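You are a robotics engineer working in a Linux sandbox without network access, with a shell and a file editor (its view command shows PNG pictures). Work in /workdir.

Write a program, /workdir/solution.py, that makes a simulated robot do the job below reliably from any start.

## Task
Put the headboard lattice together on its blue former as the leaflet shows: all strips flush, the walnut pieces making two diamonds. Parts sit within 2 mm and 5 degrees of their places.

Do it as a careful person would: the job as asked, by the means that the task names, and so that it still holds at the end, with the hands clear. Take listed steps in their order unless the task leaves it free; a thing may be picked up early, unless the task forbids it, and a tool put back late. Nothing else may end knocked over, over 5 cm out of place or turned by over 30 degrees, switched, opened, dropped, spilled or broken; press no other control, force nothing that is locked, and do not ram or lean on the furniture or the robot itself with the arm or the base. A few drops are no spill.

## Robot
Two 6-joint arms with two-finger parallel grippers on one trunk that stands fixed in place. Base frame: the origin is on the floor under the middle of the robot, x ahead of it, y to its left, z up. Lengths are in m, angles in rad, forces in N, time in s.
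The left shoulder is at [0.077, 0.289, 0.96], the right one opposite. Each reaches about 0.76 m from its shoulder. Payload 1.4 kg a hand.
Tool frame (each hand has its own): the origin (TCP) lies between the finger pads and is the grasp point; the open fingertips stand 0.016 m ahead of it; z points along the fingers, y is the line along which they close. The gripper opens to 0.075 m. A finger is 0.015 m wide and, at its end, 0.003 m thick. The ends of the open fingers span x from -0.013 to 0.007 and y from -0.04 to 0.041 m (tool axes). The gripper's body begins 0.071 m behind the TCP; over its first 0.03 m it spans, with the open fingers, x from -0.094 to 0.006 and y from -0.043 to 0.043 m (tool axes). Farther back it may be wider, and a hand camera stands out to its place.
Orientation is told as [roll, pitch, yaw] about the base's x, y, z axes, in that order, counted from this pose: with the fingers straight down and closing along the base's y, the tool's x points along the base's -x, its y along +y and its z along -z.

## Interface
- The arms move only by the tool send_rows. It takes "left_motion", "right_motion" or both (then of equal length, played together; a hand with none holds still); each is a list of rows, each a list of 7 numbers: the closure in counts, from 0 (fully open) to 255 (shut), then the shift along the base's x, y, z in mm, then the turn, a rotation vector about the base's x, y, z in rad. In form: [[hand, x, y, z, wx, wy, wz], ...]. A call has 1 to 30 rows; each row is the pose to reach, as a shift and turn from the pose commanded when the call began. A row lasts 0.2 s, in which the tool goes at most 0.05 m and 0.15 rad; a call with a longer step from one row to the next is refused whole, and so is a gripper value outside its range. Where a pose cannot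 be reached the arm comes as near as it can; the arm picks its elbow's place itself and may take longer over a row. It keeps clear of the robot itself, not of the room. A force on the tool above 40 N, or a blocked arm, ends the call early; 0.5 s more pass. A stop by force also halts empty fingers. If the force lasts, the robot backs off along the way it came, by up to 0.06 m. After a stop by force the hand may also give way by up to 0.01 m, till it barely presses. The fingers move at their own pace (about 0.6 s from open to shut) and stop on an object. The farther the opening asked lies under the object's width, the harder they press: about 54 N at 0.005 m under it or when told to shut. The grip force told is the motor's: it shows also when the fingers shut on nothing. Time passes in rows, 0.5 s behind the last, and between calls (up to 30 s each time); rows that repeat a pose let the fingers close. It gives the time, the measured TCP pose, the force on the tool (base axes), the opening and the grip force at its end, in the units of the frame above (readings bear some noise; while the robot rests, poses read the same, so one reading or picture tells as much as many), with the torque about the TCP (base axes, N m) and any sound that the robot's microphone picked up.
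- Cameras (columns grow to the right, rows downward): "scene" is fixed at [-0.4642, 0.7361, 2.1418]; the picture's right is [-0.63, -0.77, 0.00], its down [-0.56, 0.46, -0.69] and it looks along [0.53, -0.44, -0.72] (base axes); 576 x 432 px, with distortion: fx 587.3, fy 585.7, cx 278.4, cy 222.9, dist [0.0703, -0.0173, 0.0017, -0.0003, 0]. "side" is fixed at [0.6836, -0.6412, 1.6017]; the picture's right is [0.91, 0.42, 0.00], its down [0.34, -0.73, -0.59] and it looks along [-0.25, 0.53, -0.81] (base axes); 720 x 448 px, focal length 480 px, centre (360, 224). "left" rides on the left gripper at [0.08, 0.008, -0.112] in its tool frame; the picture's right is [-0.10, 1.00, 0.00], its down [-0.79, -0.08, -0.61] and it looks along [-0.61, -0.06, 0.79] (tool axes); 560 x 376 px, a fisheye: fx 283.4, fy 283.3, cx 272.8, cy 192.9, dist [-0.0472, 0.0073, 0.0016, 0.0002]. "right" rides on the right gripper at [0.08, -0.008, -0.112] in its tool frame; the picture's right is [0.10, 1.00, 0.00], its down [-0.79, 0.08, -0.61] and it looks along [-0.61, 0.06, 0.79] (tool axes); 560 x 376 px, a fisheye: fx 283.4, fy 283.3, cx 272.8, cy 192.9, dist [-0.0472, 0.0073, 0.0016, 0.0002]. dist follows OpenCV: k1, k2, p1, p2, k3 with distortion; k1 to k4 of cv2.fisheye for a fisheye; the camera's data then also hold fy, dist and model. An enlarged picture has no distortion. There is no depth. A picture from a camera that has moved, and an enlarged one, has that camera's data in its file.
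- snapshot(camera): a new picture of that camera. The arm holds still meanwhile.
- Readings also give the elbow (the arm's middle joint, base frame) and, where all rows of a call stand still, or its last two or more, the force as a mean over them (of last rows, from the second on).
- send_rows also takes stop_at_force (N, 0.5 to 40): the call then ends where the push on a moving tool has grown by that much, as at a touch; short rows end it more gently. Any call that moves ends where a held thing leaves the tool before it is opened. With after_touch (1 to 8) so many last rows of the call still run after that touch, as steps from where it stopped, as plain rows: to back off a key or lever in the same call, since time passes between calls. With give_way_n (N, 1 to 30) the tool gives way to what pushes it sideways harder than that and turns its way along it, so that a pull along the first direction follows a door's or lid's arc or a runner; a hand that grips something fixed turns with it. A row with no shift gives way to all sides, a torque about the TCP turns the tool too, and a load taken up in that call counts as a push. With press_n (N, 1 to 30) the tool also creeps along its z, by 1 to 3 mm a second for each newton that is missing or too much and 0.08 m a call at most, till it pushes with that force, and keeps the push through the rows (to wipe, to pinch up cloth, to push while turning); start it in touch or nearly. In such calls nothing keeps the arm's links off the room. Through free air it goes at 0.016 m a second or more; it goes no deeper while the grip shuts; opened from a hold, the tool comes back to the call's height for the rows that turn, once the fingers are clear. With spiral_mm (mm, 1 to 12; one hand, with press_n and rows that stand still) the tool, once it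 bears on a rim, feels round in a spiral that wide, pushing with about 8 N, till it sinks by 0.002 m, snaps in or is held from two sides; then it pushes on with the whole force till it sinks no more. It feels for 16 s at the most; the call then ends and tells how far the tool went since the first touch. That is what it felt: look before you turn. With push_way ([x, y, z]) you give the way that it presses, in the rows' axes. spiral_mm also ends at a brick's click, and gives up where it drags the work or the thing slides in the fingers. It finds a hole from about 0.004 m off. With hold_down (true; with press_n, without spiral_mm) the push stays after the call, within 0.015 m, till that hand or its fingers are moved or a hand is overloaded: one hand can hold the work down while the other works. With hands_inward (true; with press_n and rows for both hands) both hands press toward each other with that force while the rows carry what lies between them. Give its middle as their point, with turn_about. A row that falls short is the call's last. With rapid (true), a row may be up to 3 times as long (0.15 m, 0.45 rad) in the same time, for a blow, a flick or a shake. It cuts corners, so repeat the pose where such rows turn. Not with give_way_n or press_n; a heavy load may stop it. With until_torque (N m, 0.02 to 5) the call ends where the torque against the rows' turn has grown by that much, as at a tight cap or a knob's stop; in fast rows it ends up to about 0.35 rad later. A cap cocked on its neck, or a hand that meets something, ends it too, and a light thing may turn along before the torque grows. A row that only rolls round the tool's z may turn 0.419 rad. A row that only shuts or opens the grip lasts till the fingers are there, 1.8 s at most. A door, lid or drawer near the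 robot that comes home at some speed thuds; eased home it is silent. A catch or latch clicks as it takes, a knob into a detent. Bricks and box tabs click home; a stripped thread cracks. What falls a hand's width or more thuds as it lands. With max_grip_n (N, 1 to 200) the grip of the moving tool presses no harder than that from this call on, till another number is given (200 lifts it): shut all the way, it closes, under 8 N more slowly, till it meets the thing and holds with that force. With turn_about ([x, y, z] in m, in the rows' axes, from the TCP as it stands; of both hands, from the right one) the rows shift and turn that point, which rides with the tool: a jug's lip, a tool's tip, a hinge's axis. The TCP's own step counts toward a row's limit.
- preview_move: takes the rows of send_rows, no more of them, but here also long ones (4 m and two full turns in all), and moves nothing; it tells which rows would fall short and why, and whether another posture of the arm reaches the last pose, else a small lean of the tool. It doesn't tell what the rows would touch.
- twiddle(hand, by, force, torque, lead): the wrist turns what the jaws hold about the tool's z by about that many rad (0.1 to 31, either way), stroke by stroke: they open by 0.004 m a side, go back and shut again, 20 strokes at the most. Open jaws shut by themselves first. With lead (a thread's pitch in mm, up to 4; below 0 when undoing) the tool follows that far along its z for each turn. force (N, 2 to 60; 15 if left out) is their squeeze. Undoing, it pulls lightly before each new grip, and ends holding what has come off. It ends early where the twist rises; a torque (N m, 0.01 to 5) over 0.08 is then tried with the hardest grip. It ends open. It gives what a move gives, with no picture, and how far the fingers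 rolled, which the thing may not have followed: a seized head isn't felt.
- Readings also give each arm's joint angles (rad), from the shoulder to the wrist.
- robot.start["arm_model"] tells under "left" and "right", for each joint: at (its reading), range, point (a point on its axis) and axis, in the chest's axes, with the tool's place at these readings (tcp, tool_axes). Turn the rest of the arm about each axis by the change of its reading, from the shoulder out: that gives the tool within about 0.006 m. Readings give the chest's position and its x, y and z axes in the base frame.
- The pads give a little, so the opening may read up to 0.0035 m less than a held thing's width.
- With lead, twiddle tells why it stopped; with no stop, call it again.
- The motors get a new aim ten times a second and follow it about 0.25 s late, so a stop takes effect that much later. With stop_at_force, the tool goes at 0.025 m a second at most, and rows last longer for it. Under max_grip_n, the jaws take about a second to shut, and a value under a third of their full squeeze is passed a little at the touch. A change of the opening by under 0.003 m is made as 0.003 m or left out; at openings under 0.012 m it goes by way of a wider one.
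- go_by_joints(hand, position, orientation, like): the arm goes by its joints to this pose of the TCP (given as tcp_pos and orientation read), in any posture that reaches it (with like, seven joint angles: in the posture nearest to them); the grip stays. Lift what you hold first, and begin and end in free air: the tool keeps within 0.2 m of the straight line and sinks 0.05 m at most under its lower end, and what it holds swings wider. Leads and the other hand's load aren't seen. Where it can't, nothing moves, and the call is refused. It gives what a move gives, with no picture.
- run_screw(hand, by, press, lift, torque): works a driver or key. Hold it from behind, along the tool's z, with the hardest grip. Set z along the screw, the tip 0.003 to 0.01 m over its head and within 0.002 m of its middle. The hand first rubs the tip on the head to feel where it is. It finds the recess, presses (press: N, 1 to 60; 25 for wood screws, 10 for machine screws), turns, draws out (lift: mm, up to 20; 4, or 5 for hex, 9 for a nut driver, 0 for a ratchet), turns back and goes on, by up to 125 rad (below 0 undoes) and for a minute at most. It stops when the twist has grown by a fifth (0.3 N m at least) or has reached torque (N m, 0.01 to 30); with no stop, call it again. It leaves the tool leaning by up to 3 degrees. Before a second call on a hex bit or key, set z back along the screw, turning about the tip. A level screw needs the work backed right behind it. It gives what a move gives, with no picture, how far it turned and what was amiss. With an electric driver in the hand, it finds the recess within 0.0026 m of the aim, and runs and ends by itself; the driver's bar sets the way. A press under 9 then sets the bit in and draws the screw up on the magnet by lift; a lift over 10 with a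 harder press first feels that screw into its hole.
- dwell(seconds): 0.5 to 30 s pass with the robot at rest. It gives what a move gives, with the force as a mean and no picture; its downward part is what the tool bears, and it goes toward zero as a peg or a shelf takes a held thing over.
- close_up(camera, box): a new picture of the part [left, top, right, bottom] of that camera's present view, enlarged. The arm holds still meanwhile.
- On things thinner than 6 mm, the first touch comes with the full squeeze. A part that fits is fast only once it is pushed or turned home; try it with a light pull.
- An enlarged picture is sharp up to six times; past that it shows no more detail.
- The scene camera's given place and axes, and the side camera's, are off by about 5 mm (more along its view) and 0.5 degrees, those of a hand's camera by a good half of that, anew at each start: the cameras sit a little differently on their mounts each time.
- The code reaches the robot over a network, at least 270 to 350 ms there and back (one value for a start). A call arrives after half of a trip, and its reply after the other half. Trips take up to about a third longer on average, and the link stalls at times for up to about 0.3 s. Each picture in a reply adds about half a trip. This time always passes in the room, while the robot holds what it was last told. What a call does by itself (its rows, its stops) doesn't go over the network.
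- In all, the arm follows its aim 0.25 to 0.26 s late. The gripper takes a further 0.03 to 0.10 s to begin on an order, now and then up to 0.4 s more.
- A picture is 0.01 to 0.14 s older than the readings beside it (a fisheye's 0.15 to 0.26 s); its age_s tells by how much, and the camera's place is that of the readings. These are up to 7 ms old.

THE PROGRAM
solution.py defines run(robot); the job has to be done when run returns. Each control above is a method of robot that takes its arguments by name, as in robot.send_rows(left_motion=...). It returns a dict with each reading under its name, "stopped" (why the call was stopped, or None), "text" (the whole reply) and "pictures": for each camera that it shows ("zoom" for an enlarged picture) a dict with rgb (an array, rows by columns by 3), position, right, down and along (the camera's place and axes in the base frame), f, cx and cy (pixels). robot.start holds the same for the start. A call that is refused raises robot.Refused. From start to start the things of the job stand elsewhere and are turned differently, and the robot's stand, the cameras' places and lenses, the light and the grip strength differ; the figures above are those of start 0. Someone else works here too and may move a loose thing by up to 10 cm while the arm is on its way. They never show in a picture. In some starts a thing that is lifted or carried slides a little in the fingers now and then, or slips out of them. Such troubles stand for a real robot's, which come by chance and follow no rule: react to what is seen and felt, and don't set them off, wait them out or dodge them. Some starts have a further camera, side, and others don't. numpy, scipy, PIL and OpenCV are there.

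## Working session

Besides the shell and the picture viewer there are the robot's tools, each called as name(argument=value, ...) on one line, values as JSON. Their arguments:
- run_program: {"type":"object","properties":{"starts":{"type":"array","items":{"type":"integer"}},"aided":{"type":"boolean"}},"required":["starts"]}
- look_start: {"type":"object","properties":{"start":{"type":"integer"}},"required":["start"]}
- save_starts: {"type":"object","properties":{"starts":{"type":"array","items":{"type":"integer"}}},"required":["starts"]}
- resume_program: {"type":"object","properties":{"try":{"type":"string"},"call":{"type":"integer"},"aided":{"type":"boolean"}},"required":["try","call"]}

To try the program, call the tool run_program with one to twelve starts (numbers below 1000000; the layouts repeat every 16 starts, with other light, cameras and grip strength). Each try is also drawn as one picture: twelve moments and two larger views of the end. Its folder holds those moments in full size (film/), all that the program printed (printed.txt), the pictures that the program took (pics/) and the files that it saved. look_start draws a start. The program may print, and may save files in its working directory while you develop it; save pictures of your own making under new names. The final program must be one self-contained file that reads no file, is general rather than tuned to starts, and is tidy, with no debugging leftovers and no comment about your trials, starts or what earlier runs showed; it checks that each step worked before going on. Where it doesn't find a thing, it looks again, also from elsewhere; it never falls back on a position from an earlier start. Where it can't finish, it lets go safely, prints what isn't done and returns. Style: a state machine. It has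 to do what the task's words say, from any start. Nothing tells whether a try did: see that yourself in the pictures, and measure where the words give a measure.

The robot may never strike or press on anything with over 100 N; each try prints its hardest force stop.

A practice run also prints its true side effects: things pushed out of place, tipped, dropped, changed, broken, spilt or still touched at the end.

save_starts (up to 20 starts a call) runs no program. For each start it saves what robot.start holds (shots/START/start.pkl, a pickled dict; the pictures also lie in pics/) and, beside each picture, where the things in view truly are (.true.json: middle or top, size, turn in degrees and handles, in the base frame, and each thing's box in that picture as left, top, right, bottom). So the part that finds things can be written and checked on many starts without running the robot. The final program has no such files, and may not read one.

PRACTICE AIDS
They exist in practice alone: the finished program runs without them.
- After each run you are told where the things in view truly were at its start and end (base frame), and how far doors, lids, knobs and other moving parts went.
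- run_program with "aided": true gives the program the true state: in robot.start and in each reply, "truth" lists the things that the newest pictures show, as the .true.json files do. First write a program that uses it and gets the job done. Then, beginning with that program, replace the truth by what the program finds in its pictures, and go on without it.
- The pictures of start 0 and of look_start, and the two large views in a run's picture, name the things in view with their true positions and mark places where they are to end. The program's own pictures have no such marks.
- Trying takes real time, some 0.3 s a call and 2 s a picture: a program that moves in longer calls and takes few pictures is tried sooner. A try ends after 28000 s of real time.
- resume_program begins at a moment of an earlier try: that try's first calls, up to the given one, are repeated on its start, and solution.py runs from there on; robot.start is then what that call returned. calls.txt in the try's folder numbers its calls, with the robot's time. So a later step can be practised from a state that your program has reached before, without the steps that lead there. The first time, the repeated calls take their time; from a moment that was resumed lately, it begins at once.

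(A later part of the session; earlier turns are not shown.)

```bash
cd /workdir; ls; wc -l src/*.py; cat build.sh; cat dev/sol_full.py; cat src/a_geom.py src/b_shapes.py
```

```text
build.sh
dev
ed.py
lay.py
lay2.py
mont.py
pics
runs
shots
solution.py
src
src_v1
src_v2
src_v3
src_v4
src_v5
start0
t1.py
t10.py
t11.py
t12.py
t13.py
t14.py
t15.py
t16.py
t17.py
t18.py
t19.py
t2.py
t20.py
t21.py
t22.py
t23.py
t24.py
t25.py
t26.py
t27.py
t28.py
t29.py
t3.py
t30.py
t31.py
t32.py
t33.py
t34.py
t35.py
t36.py
t4.py
t5.py
t6.py
t7.py
t8.py
t9.py
tones.pkl
v
  107 src/a_geom.py
  136 src/b_shapes.py
  305 src/c_vision.py
  246 src/d_arm.py
   62 src/e_cal.py
  201 src/f_scene.py
  181 src/g_seat.py
  254 src/h_plan.py
  414 src/i_job.py
 1906 total
#!/bin/bash
cd /workdir; cat src/[a-z]_*.py > dev/core.py
import sys; sys.path.insert(0,'/workdir/dev')
from tap import *
@guard
def run(robot):
    count=[0]
    def halt(job,name,err):
        count[0]+=err is not None
        return count[0]>=7
    HALT[0]=halt
    core.Job(robot).run()
import collections
import enum
import functools
import itertools
import re
import types

import cv2
import numpy as np
from scipy.optimize import least_squares
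from scipy.spatial import ConvexHull
from scipy.spatial.transform import Rotation

MM = 1e-3
DEG = np.pi / 180
X, Y, Z = np.eye(3)


class Trouble(Exception):
    """A step did not work out."""


# ---------------------------------------------------------------- geometry

def rot(vector):
    return cv2.Rodrigues(np.asarray(vector, float))[0]


def rotvec(matrix):
    return Rotation.from_matrix(matrix).as_rotvec()


def frame(turn=np.eye(3), place=(0, 0, 0)):
    pose = np.eye(4)
    pose[:3, :3], pose[:3, 3] = turn, place
    return pose


def shift(vector):
    return frame(place=vector)


def turn_about(vector, point=(0, 0, 0)):
    turn = rot(vector)
    return frame(turn, point - turn @ point)


def inv(pose):
    return frame(pose[:3, :3].T, -pose[:3, :3].T @ pose[:3, 3])


def apply(pose, points):
    return np.asarray(points) @ pose[:3, :3].T + pose[:3, 3]


def unit(vectors):
    return vectors / (np.linalg.norm(vectors, axis=-1, keepdims=True) + 1e-12)


def angle_about(axis, start, end):
    """The turn about an axis that brings one direction toward another."""
    return np.arctan2(np.linalg.det([axis, start, end]), start @ end - (axis @ start) * (axis @ end))


def nearest_turn(matrix):
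    left, _, right = np.linalg.svd(matrix)
    return left @ right


def gap(pose, goal):
    """The shift and the turn (six numbers) that lead from one pose to another."""
    return np.r_[goal[:3, 3] - pose[:3, 3], rotvec(goal[:3, :3] @ pose[:3, :3].T)]


def moved(pose, step):
    """The pose after such a shift and turn."""
    return frame(rot(step[3:]) @ pose[:3, :3], pose[:3, 3] + step[:3])


def apart(pose, other):
    """How far apart two poses are, with turns counted at a lever of 0.12 m."""
    step = gap(pose, other)
    return max(np.linalg.norm(step[:3]), 0.12 * np.linalg.norm(step[3:]))


def line(start, goal, pace):
    """Poses on the straight way to a goal, at most pace apart."""
    step, count = gap(start, goal), int(np.ceil(apart(start, goal) / pace - 1e-6))
    return [moved(start, step * (i + 1) / count) for i in range(count)]


def level(place, yaw=0.0):
    return frame(rot(Z * yaw), place)


def yaw_of(pose):
    return np.arctan2(pose[1, 0], pose[0, 0])


def hand_pose(place, yaw=0.0, lean=0.0, roll=0.0):
    """Fingers down at a place, then rolled, leant forward and turned to a heading."""
    return frame(rot(Z * yaw) @ rot(-Y * lean) @ rot(X * roll) @ np.diag([-1.0, 1, -1]), place)


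END_FOR_END = (np.eye(4), level((0, 0, 0), np.pi))



# ---------------------------------------------------------------- shapes (sizes in mm)

OTHER, BLUE, COMB, PALE, WALNUT, GREEN, HAND = range(7)
PITCH, NOTCH, HEIGHT = 70, 10.5, 20


class Shape:
    """Convex solids for casting rays at, and points along the edges for fitting."""

    def __init__(self):
        self.faces, self.stuff, self.corners = [], [], np.zeros((0, 3))
        self.points, self.ways = np.zeros((0, 3)), np.zeros((0, 3))

    def solid(self, corners, stuff):
        corners = np.array(corners, float) * MM
        faces = np.unique(ConvexHull(corners).equations.round(7), axis=0)
        self.faces.append(np.resize(faces, (8, 4)))
        self.stuff.append(stuff)
        self.corners = np.vstack([self.corners, corners])

    def box(self, xs, ys, zs, stuff):
        self.solid(list(itertools.product(xs, ys, zs)), stuff)

    def outline(self, polygon, axis, low, high):
        """Adds the edges of a polygon drawn out along an axis; returns its corners."""
        a, b = (np.insert(np.array(polygon, float), axis, end, 1) for end in (low, high))
        for i in range(len(a)):
            for start, end in ((a[i - 1], a[i]), (b[i - 1], b[i]), (a[i], b[i])):
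                length = np.linalg.norm(end - start)
                count = max(1, round((length - 2) / (1.3 if length < 7 else 2 if length < 30 else 3.2)))
                along = 1 + (length - 2) * (np.arange(count) + 0.5) / count
                way = (end - start) / length
                self.points = np.vstack([self.points, (start + along[:, None] * way) * MM])
                self.ways = np.vstack([self.ways, np.tile(way, (count, 1))])
        return np.vstack([a, b])


def teeth(length, notches, width):
    """From where to where the wood stands between evenly spaced notches."""
    middles = (np.arange(notches) - (notches - 1) / 2) * PITCH
    ends = np.r_[-length / 2, np.c_[middles - width / 2, middles + width / 2].ravel(), length / 2]
    return ends.reshape(-1, 2)


def toothed(spans, root, tip, back):
    """The polygon of a comb-like profile."""
    zigzag = [p for a, b in spans for p in ((a, root), (a, tip), (b, tip), (b, root))]
    return [(spans[-1][1], back), (spans[0][0], back)] + zigzag[1:-1]


def strip_shape(length, notches, side):
    shape, spans, top = Shape(), teeth(length, notches, NOTCH), side * HEIGHT / 2
    shape.box((-length / 2, length / 2), (-5, 5), (-top, 0), PALE)
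    for span in spans:
        shape.box(span, (-5, 5), (0, top), PALE)
    shape.outline(toothed(spans, 0, top, -top), 1, -5, 5)
    return shape


def diagonal_shape(length=84, width=8):
    shape, a, b = Shape(), length / 2, width / 2
    polygon = [(a, 0), (a - b, b), (b - a, b), (-a, 0), (b - a, -b), (a - b, -b)]
    shape.solid(shape.outline(polygon, 2, -HEIGHT / 2, HEIGHT / 2), WALNUT)
    return shape


def former_shape():
    """The origin is the middle of the plate's top; the combs lie at both ends of y."""
    shape, spans = Shape(), teeth(187.6, 3, 10.8)
    shape.solid(shape.outline([(-95, -180), (95, -180), (95, 180), (-95, 180)], 2, -24, 0), BLUE)
    for end in (1, -1):
        tip, root, back = end * 150.2, end * 165.5, end * 180
        shape.box((spans[0][0], spans[-1][1]), (root, back), (0, 9), COMB)
        for span in spans:
            shape.box(span, (tip, root), (0, 9), COMB)
        shape.outline(toothed(spans, root, tip, back), 2, 0, 9)
    return shape


@functools.cache
def hand_shape(opening):
    """A little more than the gripper hides; the origin lies between the fingertips."""
    shape, half = Shape(), opening / MM / 2
    sections = [(1.5, -6.5, 4), (-20, -22.5, 8), (-75, -75, 32)]
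    for side, part in itertools.product((1, -1), (sections[:2], sections[1:])):
        shape.solid([(x, side * (half + y), z) for z, back, thick in part
                     for x in (7.5, back) for y in (-1.5, thick)], HAND)
    shape.box((-95, 9), (-60, 60), (-130, -74), HAND)
    return shape


class Kind:
    """A sort of part; its attitudes are the (height, roll) in which it can rest."""

    def __init__(self, name, shape, length, width, bearing):
        self.name, self.shape, self.stuff = name, shape, shape.stuff[0]
        self.length, self.width, self.bearing = length * MM, width * MM, bearing * MM
        self.attitudes = [((width if face % 2 else HEIGHT) * MM, turn_about(-X * face * np.pi / 2))
                          for face in range(2 if self.stuff == WALNUT else 4)]


LONG = Kind("long strip", strip_shape(330, 5, 1), 330, 10, 165)
SHORT = Kind("short strip", strip_shape(190, 3, -1), 190, 10, 70)
DIAGONAL = Kind("walnut piece", diagonal_shape(), 84, 8, 42)
FORMER = former_shape()


def cast(bodies, rays):
    """Distance, material and surface normal where rays from the origin first meet a body."""
    far = 9.0
    distance, stuff, normal = np.full(len(rays), far), np.zeros(len(rays), int), np.zeros_like(rays)
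    for shape, pose in bodies:
        near = np.flatnonzero(pierce_box(shape.corners.min(0), shape.corners.max(0), pose, rays))
        if not len(near):
            continue
        faces = np.array(shape.faces)
        normals = faces[..., :3] @ pose[:3, :3].T
        slope = np.tensordot(rays[near], normals, (1, 2)) + 1e-12
        depth = (normals @ pose[:3, 3] - faces[..., 3]) / slope
        enter, leave = np.where(slope < 0, depth, -far), np.where(slope > 0, depth, far).min(2)
        face, enter = enter.argmax(2), enter.max(2)
        enter = np.where((enter > 0) & (enter < leave), enter, far)
        solid = enter.argmin(1)
        rows = np.flatnonzero(enter.min(1) < distance[near])
        solid, hit = solid[rows], near[rows]
        distance[hit], stuff[hit] = enter[rows, solid], np.array(shape.stuff)[solid]
        normal[hit] = normals[solid, face[rows, solid]]
    return distance, stuff, normal


def pierce_box(low, high, pose, rays):
    origin, ways = inv(pose)[:3, 3], rays @ pose[:3, :3] + 1e-12
    a, b = (low - origin) / ways, (high - origin) / ways
    return np.minimum(a, b).max(1) <= np.maximum(a, b).min(1)
```

```bash
cd /workdir; cat src/c_vision.py
```

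```text
# ---------------------------------------------------------------- vision

# log(red / green) and log(blue / green) of each material
CHROMA = {BLUE: (-0.27, 0.22), COMB: (0.21, -0.21), PALE: (0.02, -0.115),
          WALNUT: (0.22, -0.15), GREEN: (-0.17, -0.05), HAND: (-0.02, 0.02)}
SHEEN = np.array([-0.13, 0.17])            # how far the walnut's chroma can fade where it is dark
BOARD_BRIGHTNESS = 4.85                   # log(green) to which the exposure is evened out
FISHEYE_FOCAL = 283


class Lens:
    """A hand camera's fisheye, or the plain lens of an enlarged picture."""

    def __init__(self, data):
        self.fisheye = data.get("model") == "fisheye"
        self.focal = np.array([data["f"], data.get("fy", data["f"])])
        self.centre = np.array([data["cx"], data["cy"]]) - 0.5 * self.fisheye
        self.series = np.r_[data["dist"][3::-1], 1] if self.fisheye else None

    def project(self, points):
        if not self.fisheye:
            return points[..., :2] / np.maximum(points[..., 2:], 1e-6) * self.focal + self.centre
        radius = np.hypot(points[..., 0], points[..., 1]) + 1e-12
        angle = np.arctan2(radius, points[..., 2])
        bent = angle * np.polyval(self.series, angle ** 2)
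        return points[..., :2] * (bent / radius)[..., None] * self.focal + self.centre


class Picture:
    """A hand camera's picture, with the camera's pose and what the gripper hides."""

    def __init__(self, rgb, lens, pose, hand, cast_of_light):
        self.rgb, self.lens, self.pose, self.hand = rgb, lens, pose, hand
        self.colour = cv2.GaussianBlur(rgb.astype(np.float32), (0, 0), 0.7)
        red, green, blue = np.moveaxis(np.log(self.colour + 8), 2, 0)
        tone = np.dstack([red - green - cast_of_light[0], blue - green - cast_of_light[1], green])
        glare = np.clip((self.colour[..., :2].min(2, keepdims=True) - 230) / 15, 0, 1)
        tone[..., :2] += glare * (CHROMA[PALE] - tone[..., :2])
        board = tone[np.abs(tone[..., :2] - CHROMA[GREEN]).max(2) < 0.07, 2]
        if len(board) > 0.03 * green.size:
            tone[..., 2] -= np.clip(np.percentile(board, 75) - BOARD_BRIGHTNESS, -0.3, 0.5)
        self.tone = tone.astype(np.float32)
        lit = cv2.blur(self.colour.max(2), (3, 3)) > 3
        self.lit = cv2.erode(lit.astype(np.uint8), np.ones((7, 7)), borderValue=0)

    def local(self, bodies):
        """Bodies in the camera's frame."""
        return [(shape, inv(self.pose) @ pose) for shape, pose in bodies]

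    @staticmethod
    def read(image, pixels):
        flat = pixels.reshape(-1, pixels.shape[-2], 2).astype(np.float32)
        values = cv2.remap(image, flat, None, cv2.INTER_LINEAR, borderMode=cv2.BORDER_REPLICATE)
        return values.reshape(pixels.shape[:-1] + image.shape[2:])

    def in_view(self, points):
        return (points[..., 2] > 0.02) & (self.read(self.lit, self.lens.project(points)) > 0)

    def plan_view(self, points, known=()):
        """The tones at a grid of points, and what the gripper and known bodies show there."""
        points = apply(inv(self.pose), points)
        stuff = cast(self.local([self.hand, *known]), unit(points.reshape(-1, 3)))[1].reshape(points.shape[:-1])
        return self.read(self.tone, self.lens.project(points)), np.where(self.in_view(points), stuff, HAND)


def materials(tone):
    """The chance of each material for pixels of these tones."""
    chroma, score = tone[..., :2], np.full(tone.shape[:-1] + (7,), -4.5, np.float32)
    faded = np.clip((chroma - CHROMA[WALNUT]) @ SHEEN / (SHEEN @ SHEEN), 0, np.clip((4.7 - tone[..., 2]) / 0.8, 0, 1))
    for stuff, centre in {**CHROMA, WALNUT: CHROMA[WALNUT] + faded[..., None] * SHEEN}.items():
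        score[..., stuff] = -((chroma - centre) ** 2).sum(-1) / (2 * 0.05 ** 2)
    score[..., COMB] -= 6 * np.maximum(4.4 - tone[..., 2], 0)
    score[..., PALE] -= 6 * np.maximum(3.9 - tone[..., 2], 0)
    score[..., WALNUT] -= 8 * np.maximum(tone[..., 2] - 4.6, 0)
    score[..., HAND] -= 10 * np.maximum(tone[..., 2] - 5.3, 0)
    chance = np.exp(score - score.max(-1, keepdims=True))
    return chance / chance.sum(-1, keepdims=True)


class Edges:
    """The points of a model's edges that should show in a picture."""

    def __init__(self, picture, bodies, others, every):
        points = np.vstack([apply(pose, shape.points[::every]) for shape, pose in bodies])
        ways = np.vstack([shape.ways[::every] @ pose[:3, :3].T for shape, pose in bodies])
        keep = picture.in_view(points[None])[0]
        points, ways = points[keep], ways[keep]
        distance = np.linalg.norm(points, axis=1)
        across = np.cross(unit(points), ways)
        pixel = distance / picture.lens.focal[0]
        aside = unit(across) * pixel[:, None]
        before, after = (cast(bodies + others, unit(points + side * aside)) for side in (-1, 1))
        nearest = np.minimum(before[0], after[0])
        keep = ((nearest > distance - 0.8 * MM - 3 * pixel) & (nearest < distance + 10 * MM)
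                & (np.linalg.norm(across, axis=1) > 0.3) & (before[1] != HAND) & (after[1] != HAND)
                & ((before[1] != after[1]) | ((before[2] * after[2]).sum(1) < 0.9)))
        self.points, self.before, self.after = points[keep], before[1][keep], after[1][keep]
        self.brighter = np.round((after[2] - before[2])[keep] @ picture.pose[2, :3])
        self.pixels = picture.lens.project(self.points)
        flow = np.stack([picture.lens.project(self.points + 1e-5 * axis) - self.pixels
                         for axis in np.eye(3)], -1) / 1e-5
        self.along = unit(np.einsum("nij,nj->ni", flow, ways[keep]))
        normal = self.along[:, ::-1] * (-1, 1)
        rate = np.einsum("ni,nij->nj", normal, flow)
        side = np.sign((rate * across[keep]).sum(1))[:, None]
        self.normal, self.rate = normal * side, rate * side

    def search(self, picture, radius):
        """How far off (px) the picture has each edge, and how sure that is."""
        close = radius < 6
        step = 0.5 if close else 1.0
        band = round(np.clip(radius / 3, 2, 5) / step)
        reach = int(radius / step) + band
        offsets = np.arange(-reach, reach + 1) * step
        lines = self.pixels[:, None] + offsets[:, None] * self.normal[:, None]
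        lines = lines + np.multiply.outer((-1.2, 0, 1.2), self.along[:, None])
        chance = materials(picture.read(picture.tone, lines).mean(0))
        chance[..., WALNUT] += chance[..., COMB]
        colour = picture.read(picture.colour, lines).mean(0)
        rows, inner = np.arange(len(colour)), np.arange(band, len(offsets) - band)
        first, second = chance[rows, :, self.before], chance[rows, :, self.after]
        first, second = (np.where(self.before[:, None] == OTHER, 1 - second, first),
                         np.where(self.after[:, None] == OTHER, 1 - first, second))

        def means(values):
            total = np.cumsum(np.pad(values, ((0, 0), (1, 0))), 1) / band
            return total[:, inner] - total[:, inner - band], total[:, inner + band + 1] - total[:, inner + 1]

        change = -np.subtract(*means(second - first)) / 2
        lighter = -np.subtract(*means(np.log(colour[..., 1] + 8))) * self.brighter[:, None]
        crease = np.minimum(*means(first)) * np.where(self.brighter[:, None], np.clip(lighter / 0.4, 0, 1), 0.3 * close)
        score = np.where((self.before == self.after)[:, None], crease, 0.1 * close + np.clip(change, 0, 1))
        slope = np.linalg.norm(np.gradient(colour, step, axis=1), axis=2)
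        peak = (slope[:, inner] >= slope[:, inner - 1]) & (slope[:, inner] > slope[:, inner + 1])
        contrast = np.minimum(slope[:, inner] / (colour[:, inner].mean(2) + 15) / 0.06, 1)
        score = score * contrast * peak * np.exp(-0.5 * (offsets[inner] / radius) ** 2)
        best, score = inner[score.argmax(1)], score.max(1)
        a, b, c = (slope[rows, best + k] for k in (-1, 0, 1))
        found = offsets[best] + step * np.clip((a - c) / (2 * (a - 2 * b + c) - 1e-9), -1, 1)
        return found, np.where(score > 0.06, np.minimum(2 * score, 1), 0)


class Fit:
    """Moves a rigid group of (shape, pose in the group) until its edges lie on the picture's.

    doubt tells how far off the guess may be (shift and turn along the group's own axes),
    radius how far to search at first, in pixels of the fisheye.
    """

    def __init__(self, picture, group, guess, doubt, others=(), radius=12):
        others = picture.local([picture.hand, *others])
        start = pose = inv(picture.pose) @ guess
        axes = np.kron(np.eye(2), start[:3, :3])
        prior = axes @ np.diag(np.asarray(doubt, float) ** -2) @ axes.T
        self.pose, self.quality, self.count = guess, 0.0, 0
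        widest = radius * picture.lens.focal[0] / FISHEYE_FOCAL
        tolerance = 1 if picture.lens.fisheye else np.clip(0.6 * MM * picture.lens.focal[0] / np.linalg.norm(start[:3, 3]), 1.5, 3)
        for radius in np.geomspace(widest, 1 + tolerance, int(np.log(widest) / 0.45) + 1):
            every = 2 if radius > 6 and group[0][0] is not DIAGONAL.shape else 1
            edges = Edges(picture, [(shape, pose @ at) for shape, at in group], others, every)
            if len(edges.points) < 8:
                return
            found, sure = edges.search(picture, radius)
            rates = np.c_[edges.rate, np.cross(edges.points - pose[:3, 3], edges.rate)]
            step = np.zeros(6)
            for scale in np.geomspace(radius, max(0.4, radius / 6), 6):
                weight = sure / (1 + ((rates @ step - found) / scale) ** 2) ** 2 / (2 * scale) ** 2
                self.information = rates.T @ (rates * weight[:, None])
                step = np.linalg.solve(self.information + prior,
                                       rates.T @ (weight * found) - prior @ gap(start, pose))
            pose = moved(pose, step)
        clear = (edges.before != edges.after) | (edges.brighter != 0)
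        self.seen, self.pose = pose, picture.pose @ pose
        self.spread = axes.T @ np.linalg.inv(self.information + prior) @ axes
        good = (sure * (np.abs(rates @ step - found) < tolerance))[clear]
        self.count, self.quality = good.sum(), good.sum() / max(clear.sum(), 8)
        self.pixels, self.good = edges.pixels[clear], good  # DEV


def grid_around(middle, half, cell):
    steps = np.arange(-half, half + cell / 2, cell)
    return np.stack(np.meshgrid(steps, steps, [0.0]), -1)[:, :, 0] + middle


def best_matches(evidence, grid, template, yaws, size, count):
    """The level poses at which template(along, across) agrees best with a plan view."""
    cell = grid[0, 1, 0] - grid[0, 0, 0]
    steps = np.arange(-round(size / cell), round(size / cell) + 1) * cell
    xs, ys = np.meshgrid(steps, steps)
    best, heading = np.full(evidence.shape, -np.inf, np.float32), np.zeros(evidence.shape)
    for yaw in yaws:
        kernel = template(np.abs(xs * np.cos(yaw) + ys * np.sin(yaw)), np.abs(ys * np.cos(yaw) - xs * np.sin(yaw)))
        score = cv2.filter2D(evidence.astype(np.float32), -1, kernel.astype(np.float32), borderType=cv2.BORDER_CONSTANT)
        heading[score > best] = yaw
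        best = np.maximum(best, score)
    matches = []
    for _ in range(count):
        at = np.unravel_index(best.argmax(), best.shape)
        matches.append((float(best[at]), level(grid[at], heading[at])))
        local = np.abs(apply(inv(matches[-1][1]), grid))
        best[(local[..., 0] < 0.7 * size) & (local[..., 1] < 12 * MM)] = -np.inf
    return matches


def spot_former(picture, height):
    """A rough pose of the former, or None; its plate is much bluer than the rest, in whatever light."""
    grid = grid_around(np.array([0.5, 0.0, height]), 0.5, 5 * MM)
    tone, stuff = picture.plan_view(grid)
    blueness, visible = tone[..., 1] - tone[..., 0], stuff != HAND
    blueness -= np.median(blueness[visible & (grid[..., 0] > 0.25)])

    def template(x, y):
        inside = (x < 0.095) & (y < 0.15)
        return inside / inside.sum()

    evidence = np.clip((blueness - 0.2) / 0.08, -0.5, 1) * visible
    score, pose = best_matches(evidence, grid, template, np.arange(-90, 90, 4) * DEG, 0.18, 1)[0]
    return pose if score > 0.3 else None


def colour_cast(picture, former):
    """How much the plate's colour in a picture differs from the expected one."""
    points = apply(inv(picture.pose) @ former, grid_around(np.zeros(3), 0.08, 0.008))
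    tones, colours = (picture.read(image, picture.lens.project(points)) for image in (picture.tone, picture.colour))
    blueness = np.where(picture.in_view(points), tones[..., 1] - tones[..., 0], -1)
    plate = tones[(blueness > np.percentile(blueness, 80) - 0.15) & (colours.max(-1) < 250)]
    return np.median(plate[:, :2], 0) - CHROMA[BLUE] if len(plate) > 30 else np.zeros(2)


def spot_parts(picture, kind, middle, half, known):
    """Rough poses of bars of this kind's size and colour within a square."""
    grid = grid_around(middle, half, 2.5 * MM)
    tone, stuff = picture.plan_view(grid, known)
    evidence = materials(tone)[..., kind.stuff] * ~np.isin(stuff, (HAND, COMB, kind.stuff))
    if kind.stuff == PALE:
        evidence *= np.clip((tone[..., 2] - 4.7) / 0.3, 0, 1)

    def template(along, across):
        bar = (along < kind.length / 2) & (across < 4 * MM)
        flanks = (along < kind.length / 2) & (across > 15 * MM) & (across < 22 * MM)
        beyond = (along > kind.length / 2 + 8 * MM) & (along < kind.length / 2 + 25 * MM) & (across < 4 * MM)
        return bar / bar.sum() - 0.7 * flanks / flanks.sum() - 0.5 * beyond / beyond.sum()

    yaws = np.arange(-np.pi / 2, np.pi / 2, 8 * MM / kind.length)
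    matches = best_matches(evidence, grid, template, yaws, kind.length / 2 + 25 * MM, 12)
    return [pose for score, pose in matches if score > 0.2]


def fit_loose(picture, kind, guess, known):
    """Fits a part that may stand on the board or the bench, or lean from one to the other."""
    doubt = (0.01, 0.008, 0.008, 0.05, 0.1, 0.1) if kind is DIAGONAL else (0.01, 0.008, 0.008, 0.03, 0.03, 0.05)
    return Fit(picture, [(kind.shape, np.eye(4))], guess, doubt, known)


def likeliest(fits):
    """The best fit; a part is more likely to stand as it was laid out."""
    return max(fits, key=lambda fit: fit.quality + np.interp(fit.pose[2, 2], (-1, 0, 1), (-0.1, 0, 0.05)))


def end_marks(picture, kind, pose, known):
    """For each end of a part, how clearly its wood stops there (about 1), or nan where that is hidden."""
    marks, bodies = [], [*known, (kind.shape, pose)]
    for side in (1, -1):
        points = np.array([[(side * (kind.length / 2 + along * MM), y * MM, z * MM) for y in (-2, 2) for z in (-8, 0, 8)]
                           for along in (-14, -10, -6, 5, 8, 11)])
        tone, stuff = picture.plan_view(apply(pose, points), bodies)
        chance = materials(tone)
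        wood = chance[..., kind.stuff] + chance[..., COMB]
        inner, outer = wood[:3][stuff[:3] == kind.stuff], wood[3:][~np.isin(stuff[3:], (HAND, COMB, kind.stuff))]
        marks.append(inner.mean() - outer.mean() if min(len(inner), len(outer)) > 2 else np.nan)
    return np.array(marks)


def find_parts(picture, kind, middle, half, known, rises=(0.0,)):
    """The fits of the whole parts of a kind, in whatever attitude, that lie around a point or on these levels above it."""
    fits, eye, share = [], picture.pose[:3, 3], 0.5 if kind is DIAGONAL else 1
    for spot in spot_parts(picture, kind, middle + Z * (np.mean(rises) + share * HEIGHT * MM), half, known):
        tries = []
        for rise, (height, roll) in itertools.product(rises, kind.attitudes):
            floor = middle[2] + rise
            place = eye + (spot[:3, 3] - eye) * (floor + share * height - eye[2]) / (spot[2, 3] - eye[2])
            guess = level((*place[:2], floor + height / 2), yaw_of(spot)) @ roll
            tries.append(fit_loose(picture, kind, guess, known))
        best = likeliest(tries)
        fresh = all(np.linalg.norm(gap(fit.pose, best.pose)[:3]) > 0.01 for fit in fits)
        marks = np.nan_to_num(end_marks(picture, kind, best.pose, known), nan=0.3 * (len(rises) > 1))
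        if fresh and best.quality > 0.42 and (marks > 0.9 - 0.8 * best.quality).all():
            fits.append(best)
    return fits


def spot_fingertip(picture, near):
    """The pixel of a dark fingertip that points up the picture before the blue plate, or None."""
    steps = np.arange(-22, 22, 0.25)
    pixels = np.stack(np.meshgrid(steps, steps), -1) + near
    blue = picture.read(picture.colour, pixels)[..., 2]
    dark, light = np.percentile(blue, (2, 60))
    _, labels = cv2.connectedComponents((blue < dark + 0.4 * (light - dark)).astype(np.uint8))
    rows, columns = np.nonzero(labels == np.bincount(labels[-1][labels[-1] > 0], minlength=2)[1:].argmax() + 1)
    if light < 1.8 * dark or len(rows) < 400 or rows.min() < 8:
        return None
    top = rows < rows.min() + 12
    return pixels[rows[top], columns[top]].mean(0) if np.ptp(columns[top]) < 40 else None
```

```bash
cd /workdir; cat src/d_arm.py src/e_cal.py
```

```text
# ---------------------------------------------------------------- arms

JOINTS = [0, 1, 3, 4, 5, 6]
TIP = shift((0.5 * MM, 0, 16 * MM))       # from the TCP to the point between the fingertips
WIDE = 75 * MM
CARRYING_HEIGHT = 65 * MM                 # of the fingertips over the former's plate
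STRAIGHT_ELBOW, LEAST_BEND = 0.24, 0.15
STIFFNESS = np.array([80, 80, 80, 10, 10, 10])     # of the joints, N m / rad
# What is learnt about an arm: joint offsets, sag under load, base shift, camera tilt.
DOUBT = np.r_[np.full(6, 0.06), np.full(4, 0.1), np.full(3, 0.015), np.full(3, 0.007)]


def opening_for(width):
    """The opening that just clears what was held; in a long strip's notches there is little room."""
    return width + (6.5 if width > 0.05 else 10) * MM


def other_arm(arms, arm):
    return arms[1 - arms.index(arm)]


class Arm:
    """One arm. All poses are true poses of the point between the fingertips."""

    def __init__(self, robot, readings, side):
        self.robot, self.readings, self.side = robot, readings, side
        self.sign = 1 if side == "left" else -1
        model, chest = readings["arm_model"][side], np.array(readings["chest position"])
        self.home, self.limits = np.array(model["at"])[JOINTS], np.array(model["range"])[JOINTS]
        self.pivots, self.axes = np.array(model["point"])[JOINTS] + chest, unit(np.array(model["axis"])[JOINTS])
        self.home_pose = frame(nearest_turn(np.array(model["tool_axes"]).T), model["tcp"] + chest) @ TIP
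        self.base = self.pivots[0]
        self.wrist = self.pivots[5] + self.axes[5] * ((self.pivots[4] - self.pivots[5]) @ self.axes[5])
        self.take_readings()
        self.lens = Lens(readings["pictures"][side])
        self.picture_size = np.array(readings["pictures"][side]["rgb"].shape[1::-1])
        self.told_mount = inv(self.told) @ self.told_camera(readings["pictures"][side])
        self.errors, self.mount_shift, self.cast_of_light = np.zeros(len(DOUBT)), np.zeros(3), np.zeros(2)
        self.opening = WIDE

    # ---- kinematics

    def take_readings(self):
        turn = Rotation.from_euler("xyz", self.reading("orientation")).as_matrix()
        self.told = frame(turn, self.reading("tcp_pos")) @ hand_pose((0, 0, 0)) @ TIP
        self.joints = np.array(self.reading("joint angles"))[JOINTS]

    def reading(self, name):
        return self.readings[f"{self.side}_{name}"]

    @staticmethod
    def told_camera(data):
        return frame(nearest_turn(np.array([data["right"], data["down"], data["along"]]).T), data["position"])

    def chain(self, joints):
        pose, pivots, axes = np.eye(4), [], []
        for pivot, axis, angle in zip(self.pivots, self.axes, joints - self.home):
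            pivots.append(apply(pose, pivot))
            axes.append(pose[:3, :3] @ axis)
            pose = pose @ turn_about(axis * angle, pivot)
        return pose @ self.home_pose, np.array(pivots), np.array(axes)

    def slack(self, joints, errors, links=None):
        """How far the joints truly stand from their readings."""
        told, pivots, axes = links or self.chain(joints)
        load = (np.cross(apply(told, (-0.04, 0, -0.11)) - pivots, -Z) * axes).sum(1)
        return errors[:6] + np.r_[0, errors[6:10] * load[1:5], 0]

    def model(self, joints, errors):
        """The pose as read and the true pose at these joint readings, and the Jacobian."""
        told, pivots, axes = links = self.chain(joints)
        true = self.chain(joints + self.slack(joints, errors, links))[0]
        return told, shift(errors[10:13]) @ true, np.c_[np.cross(axes, told[:3, 3] - pivots), axes].T

    def correction(self, joints, errors):
        told, true, _ = self.model(joints, errors)
        return true @ inv(told)

    def mount(self, errors):
        return frame(rot(errors[13:16]), self.mount_shift) @ self.told_mount

    @property
    def pose(self):
        return self.correction(self.joints, self.errors) @ self.told

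    def true_angles(self, goal):
        """The joints' true angles at a pose, or None where the arm is too short."""
        (_, shoulder, _, elbow_end, _, _), (up, pitch, _, _, sway, spin) = self.pivots, self.axes
        finger = self.home_pose[:3, 2]
        wrist = apply(goal @ inv(self.home_pose), self.wrist) - self.errors[10:13] - self.base
        swing = angle_about(up, self.wrist - self.base, wrist)
        turn, wrist = rot(-swing * up) @ goal[:3, :3], rot(-swing * up) @ wrist
        tilt = angle_about(pitch, finger, turn[:, 2])
        turn = rot(-tilt * pitch) @ turn
        side = angle_about(sway, finger, turn[:, 2])
        roll = angle_about(spin, self.home_pose[:3, 1], rot(-side * sway) @ turn[:, 1])
        span = wrist + self.base - shoulder - rot(tilt * pitch) @ (self.wrist - elbow_end)
        upper, lower = np.diff(self.pivots[1:4], axis=0)
        cosine = (span @ span - upper @ upper - lower @ lower) / (2 * np.sqrt((upper @ upper) * (lower @ lower)))
        if abs(cosine) > np.cos(LEAST_BEND):
            return None
        bend = np.arccos(cosine) - angle_about(pitch, upper, lower)
        lift = angle_about(pitch, upper + rot(bend * pitch) @ lower, span)
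        angles = self.home + (swing, lift, bend, tilt - lift - bend, side, roll)
        middle = self.limits.mean(1)
        return (angles - middle + np.pi) % (2 * np.pi) - np.pi + middle

    def solve(self, goal):
        """The joint readings at a pose, or None."""
        angles = self.true_angles(goal)
        if angles is None:
            return None
        joints = angles - self.slack(angles - self.errors[:6], self.errors)
        return joints if (np.abs(joints - self.limits.mean(1)) < np.diff(self.limits).ravel() / 2 - 0.04).all() else None

    def strain(self, goal):
        """0 for an easy posture, about 1 close to the arm's limits, infinite where too little room is left."""
        angles = self.true_angles(goal)
        if angles is None:
            return np.inf
        bend, joints = angles[2] - STRAIGHT_ELBOW, angles - self.errors[:6]
        room = min((joints - self.limits[:, 0]).min(), (self.limits[:, 1] - joints).min())
        if bend < 0.3 or room < 0.1:
            return np.inf
        return max(0, 1.5 - bend / 0.6) ** 2 + max(0, 1.35 - room / 0.27) ** 2

    def pushing(self, pose, wrench):
        """The command under which the hand, if it is at this pose, pushes with this force and torque."""
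        joints = self.solve(pose)
        joints = self.joints if joints is None else joints
        told, _, jacobian = self.model(joints, self.errors)
        return pose @ inv(told) @ self.chain(joints + jacobian.T @ wrench / STIFFNESS)[0]

    # ---- motion

    def follow(self, goals):
        """Plays one row for each pose, as steps from where the hand stands."""
        joints, origin, poses = self.joints, self.told @ inv(TIP), []
        for goal in goals + goals[-1:]:
            reached = self.solve(goal)
            joints = joints if reached is None else reached
            last = poses[-1] if poses else origin
            step = gap(last, inv(self.correction(joints, self.errors)) @ goal @ inv(TIP))
            count = int(max(np.linalg.norm(step[:3]) / 0.045, np.linalg.norm(step[3:]) / 0.14)) + 1
            poses += [moved(last, step * (i + 1) / count) for i in range(count)]
        self.send_path([origin] + poses)

    def play(self, path):
        """Plays a path of commands whose first pose stands for the present command."""
        turn = inv(self.correction(self.joints, self.errors))
        self.send_path([turn @ pose @ inv(TIP) for pose in path])

    def send_path(self, poses):
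        for first in range(0, len(poses) - 1, 30):
            self.send([gap(poses[first], pose) for pose in poses[first + 1:first + 31]])

    def send(self, steps):
        closure = float(np.clip(255 * (1 - self.opening / WIDE), 0, 255))
        rows = [[closure, *map(float, step[:3] / MM), *map(float, step[3:])] for step in steps]
        reply = self.robot.send_rows(**{f"{self.side}_motion": rows})
        self.readings.update(reply)
        self.take_readings()
        if reply["stopped"]:
            raise Trouble(f"the {self.side} arm was stopped: {reply['stopped']}")
        short = re.search(r"out of reach.*?row (\d+).*?short by ([\d.]+) m", reply["text"])
        if short and float(short[2]) + np.linalg.norm((steps[-1] - steps[int(short[1]) - 1])[:3]) > 0.01:
            raise Trouble(f"the {self.side} arm does not reach that far")

    def glide(self, goal, pace=15 * MM):
        """Goes straight to a pose, by about pace in a row."""
        self.follow(line(self.pose, goal, pace))

    def settle(self, goal, within=1.0 * MM, pace=6 * MM, tries=4):
        """Goes straight to a pose and makes up for what the soft joints leave."""
        for _ in range(tries):
            if apart(self.pose, goal) < within:
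                break
            self.glide(goal, pace)

    def raised(self, pose, floor):
        """The pose lifted to a height; if need be, it is also drawn in and leant toward the arm's base."""
        if floor <= pose[2, 3]:
            return pose
        pose, inward = shift(Z * (floor - pose[2, 3])) @ pose, unit((self.base - pose[:3, 3]) * (1, 1, 0))
        poses = (moved(pose, np.r_[inward * 0.01, np.cross(Z, inward) * 0.04] * k) for k in range(6))
        return next((eased for eased in poses if self.strain(eased) < np.inf), pose)

    def rise(self, height):
        self.glide(self.raised(self.pose, self.pose[2, 3] + height), 8 * MM)

    def travel(self, goal, floor):
        """Goes to a pose by way of the joints, crossing over no lower than floor."""
        start = self.pose
        first, last = self.raised(start, floor), self.raised(goal, floor)
        begin, end = self.solve(first), self.solve(last)
        if end is None:
            raise Trouble(f"a pose is out of the {self.side} arm's reach")
        begin, path = self.joints if begin is None else begin, []
        count = int(max(np.abs(end - begin).max() / 0.09, np.linalg.norm(gap(first, last)[:3]) / 0.03)) + 2
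        for share in 0.5 - 0.5 * np.cos(np.linspace(0, np.pi, count + 1)[1:]):
            pose = self.model(begin + share * (end - begin), self.errors)[1]
            pose[2, 3] = max(pose[2, 3], first[2, 3] + share * (last[2, 3] - first[2, 3]))
            path.append(pose)
        self.follow(line(start, first, 0.02) + path + line(last, goal, 0.02))

    def grip(self, opening):
        self.opening = opening
        self.send([np.zeros(6)] * 2)
        return self.reading("gripper_width")

    def let_go(self, width, rest):
        """Opens a little, takes off what push is left by going to a pose, and rises."""
        self.grip(opening_for(width))
        self.settle(rest, 2.5 * MM, 3 * MM, 1)
        self.rise(0.045)

    # ---- sight

    def look(self, points=None):
        """A picture; given points that fill little of the view, an enlarged one of them."""
        box = None
        if points is not None:
            pixels = self.lens.project(apply(inv(self.pose @ self.mount(self.errors)), points))
            low, high = np.clip([pixels.min(0) - 25, pixels.max(0) + 25], 0, self.picture_size)
            if 10 < (high - low).min() and (high - low).max() < 280:
                half = max((high - low).max(), 150) / 2
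                middle = np.clip((low + high) / 2, half, self.picture_size - half)
                box = [int(edge) for edge in np.r_[middle - half, middle + half]]
        if box:
            data = self.robot.close_up(camera=self.side, box=box)["pictures"]["zoom"]
        else:
            data = self.robot.snapshot(camera=self.side)["pictures"][self.side]
        self.told = self.told_camera(data) @ inv(self.told_mount)
        pose = self.pose
        hand = hand_shape(self.reading("gripper_width")), pose
        return Picture(data["rgb"], Lens(data), pose @ self.mount(self.errors), hand, self.cast_of_light)

    def sighting_pose(self, target, distance, yaw, lean, roll=0.0, ray=None):
        """The hand's pose from which the camera sees a point this far off, along a ray of its own or past the fingertips."""
        way = unit(-self.told_mount[:3, 3] if ray is None else self.told_mount[:3, :3] @ ray)
        return hand_pose(target, yaw, lean, roll) @ shift(-self.told_mount[:3, 3] - way * distance)

    def bearing(self, point):
        return np.arctan2(point[1] - self.base[1], point[0] - self.base[0])


# ---------------------------------------------------------------- calibration

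APEX = (5.5 * MM, 1.0 * MM, -1.5 * MM)    # what shows as a finger's tip, from its inner end


def fingertip_points(opening):
    return np.array([(APEX[0], side * (opening / 2 + APEX[1]), APEX[2]) for side in (1, -1)])


class Calibration:
    """Learns each arm's errors and the former's pose from sightings of the former."""

    def __init__(self, arms, former):
        self.arms, self.former, self.height = arms, former, former[2, 3]
        self.sightings, self.tips = [], {arm: [] for arm in arms}

    def add(self, arm, picture, fit):
        wrist = apply(inv(picture.pose) @ arm.pose, (0, 0, -0.12))
        lever = np.eye(6)
        lever[:3, 3:] = np.cross(fit.seen[:3, 3] - wrist, np.eye(3))
        play = lever * np.repeat((0.6 * MM, 0.15 * DEG), 3)
        spread = 4 * np.linalg.inv(fit.information + np.eye(6)) + play @ play.T
        self.sightings.append((arm, arm.joints, arm.told, fit.seen, np.linalg.inv(np.linalg.cholesky(spread))))
        arm.cast_of_light = arm.cast_of_light + 0.5 * colour_cast(picture, fit.pose)
        self.learn_mount(arm, picture)
        self.solve()

    def learn_mount(self, arm, picture):
        """Shifts the camera on its mount until the fingertips show where they are."""
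        points = fingertip_points(arm.reading("gripper_width"))
        for point, near in zip(points, arm.lens.project(apply(inv(arm.mount(arm.errors)), points))):
            pixel = spot_fingertip(picture, near)
            if pixel is not None:
                self.tips[arm].append((point, pixel))
        if self.tips[arm]:
            points, pixels = (np.array(column) for column in zip(*self.tips[arm]))

            def misses(offset):
                mount = frame(rot(arm.errors[13:16]), offset * MM) @ arm.told_mount
                return np.r_[(arm.lens.project(apply(inv(mount), points)) - pixels).ravel(), offset / 20]

            arm.mount_shift = least_squares(misses, arm.mount_shift / MM, loss="soft_l1").x * MM

    def solve(self):
        def unpack(state):
            errors = dict(zip(self.arms, state[:-4].reshape(len(self.arms), -1) * DOUBT))
            return errors, level(state[-4:-1], state[-1])

        def misses(state):
            errors, former = unpack(state)
            terms = [state[:-4], [(state[-2] - self.height) / 0.01]]
            for arm, joints, told, seen, weight in self.sightings:
                camera = arm.correction(joints, errors[arm]) @ told @ arm.mount(errors[arm])
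                terms.append(weight @ gap(inv(camera) @ former, seen))
            return np.concatenate(terms)

        state = np.r_[np.ravel([arm.errors / DOUBT for arm in self.arms]), self.former[:3, 3], yaw_of(self.former)]
        errors, self.former = unpack(least_squares(misses, state, method="lm", max_nfev=250).x)
        for arm in self.arms:
            arm.errors = errors[arm]
```

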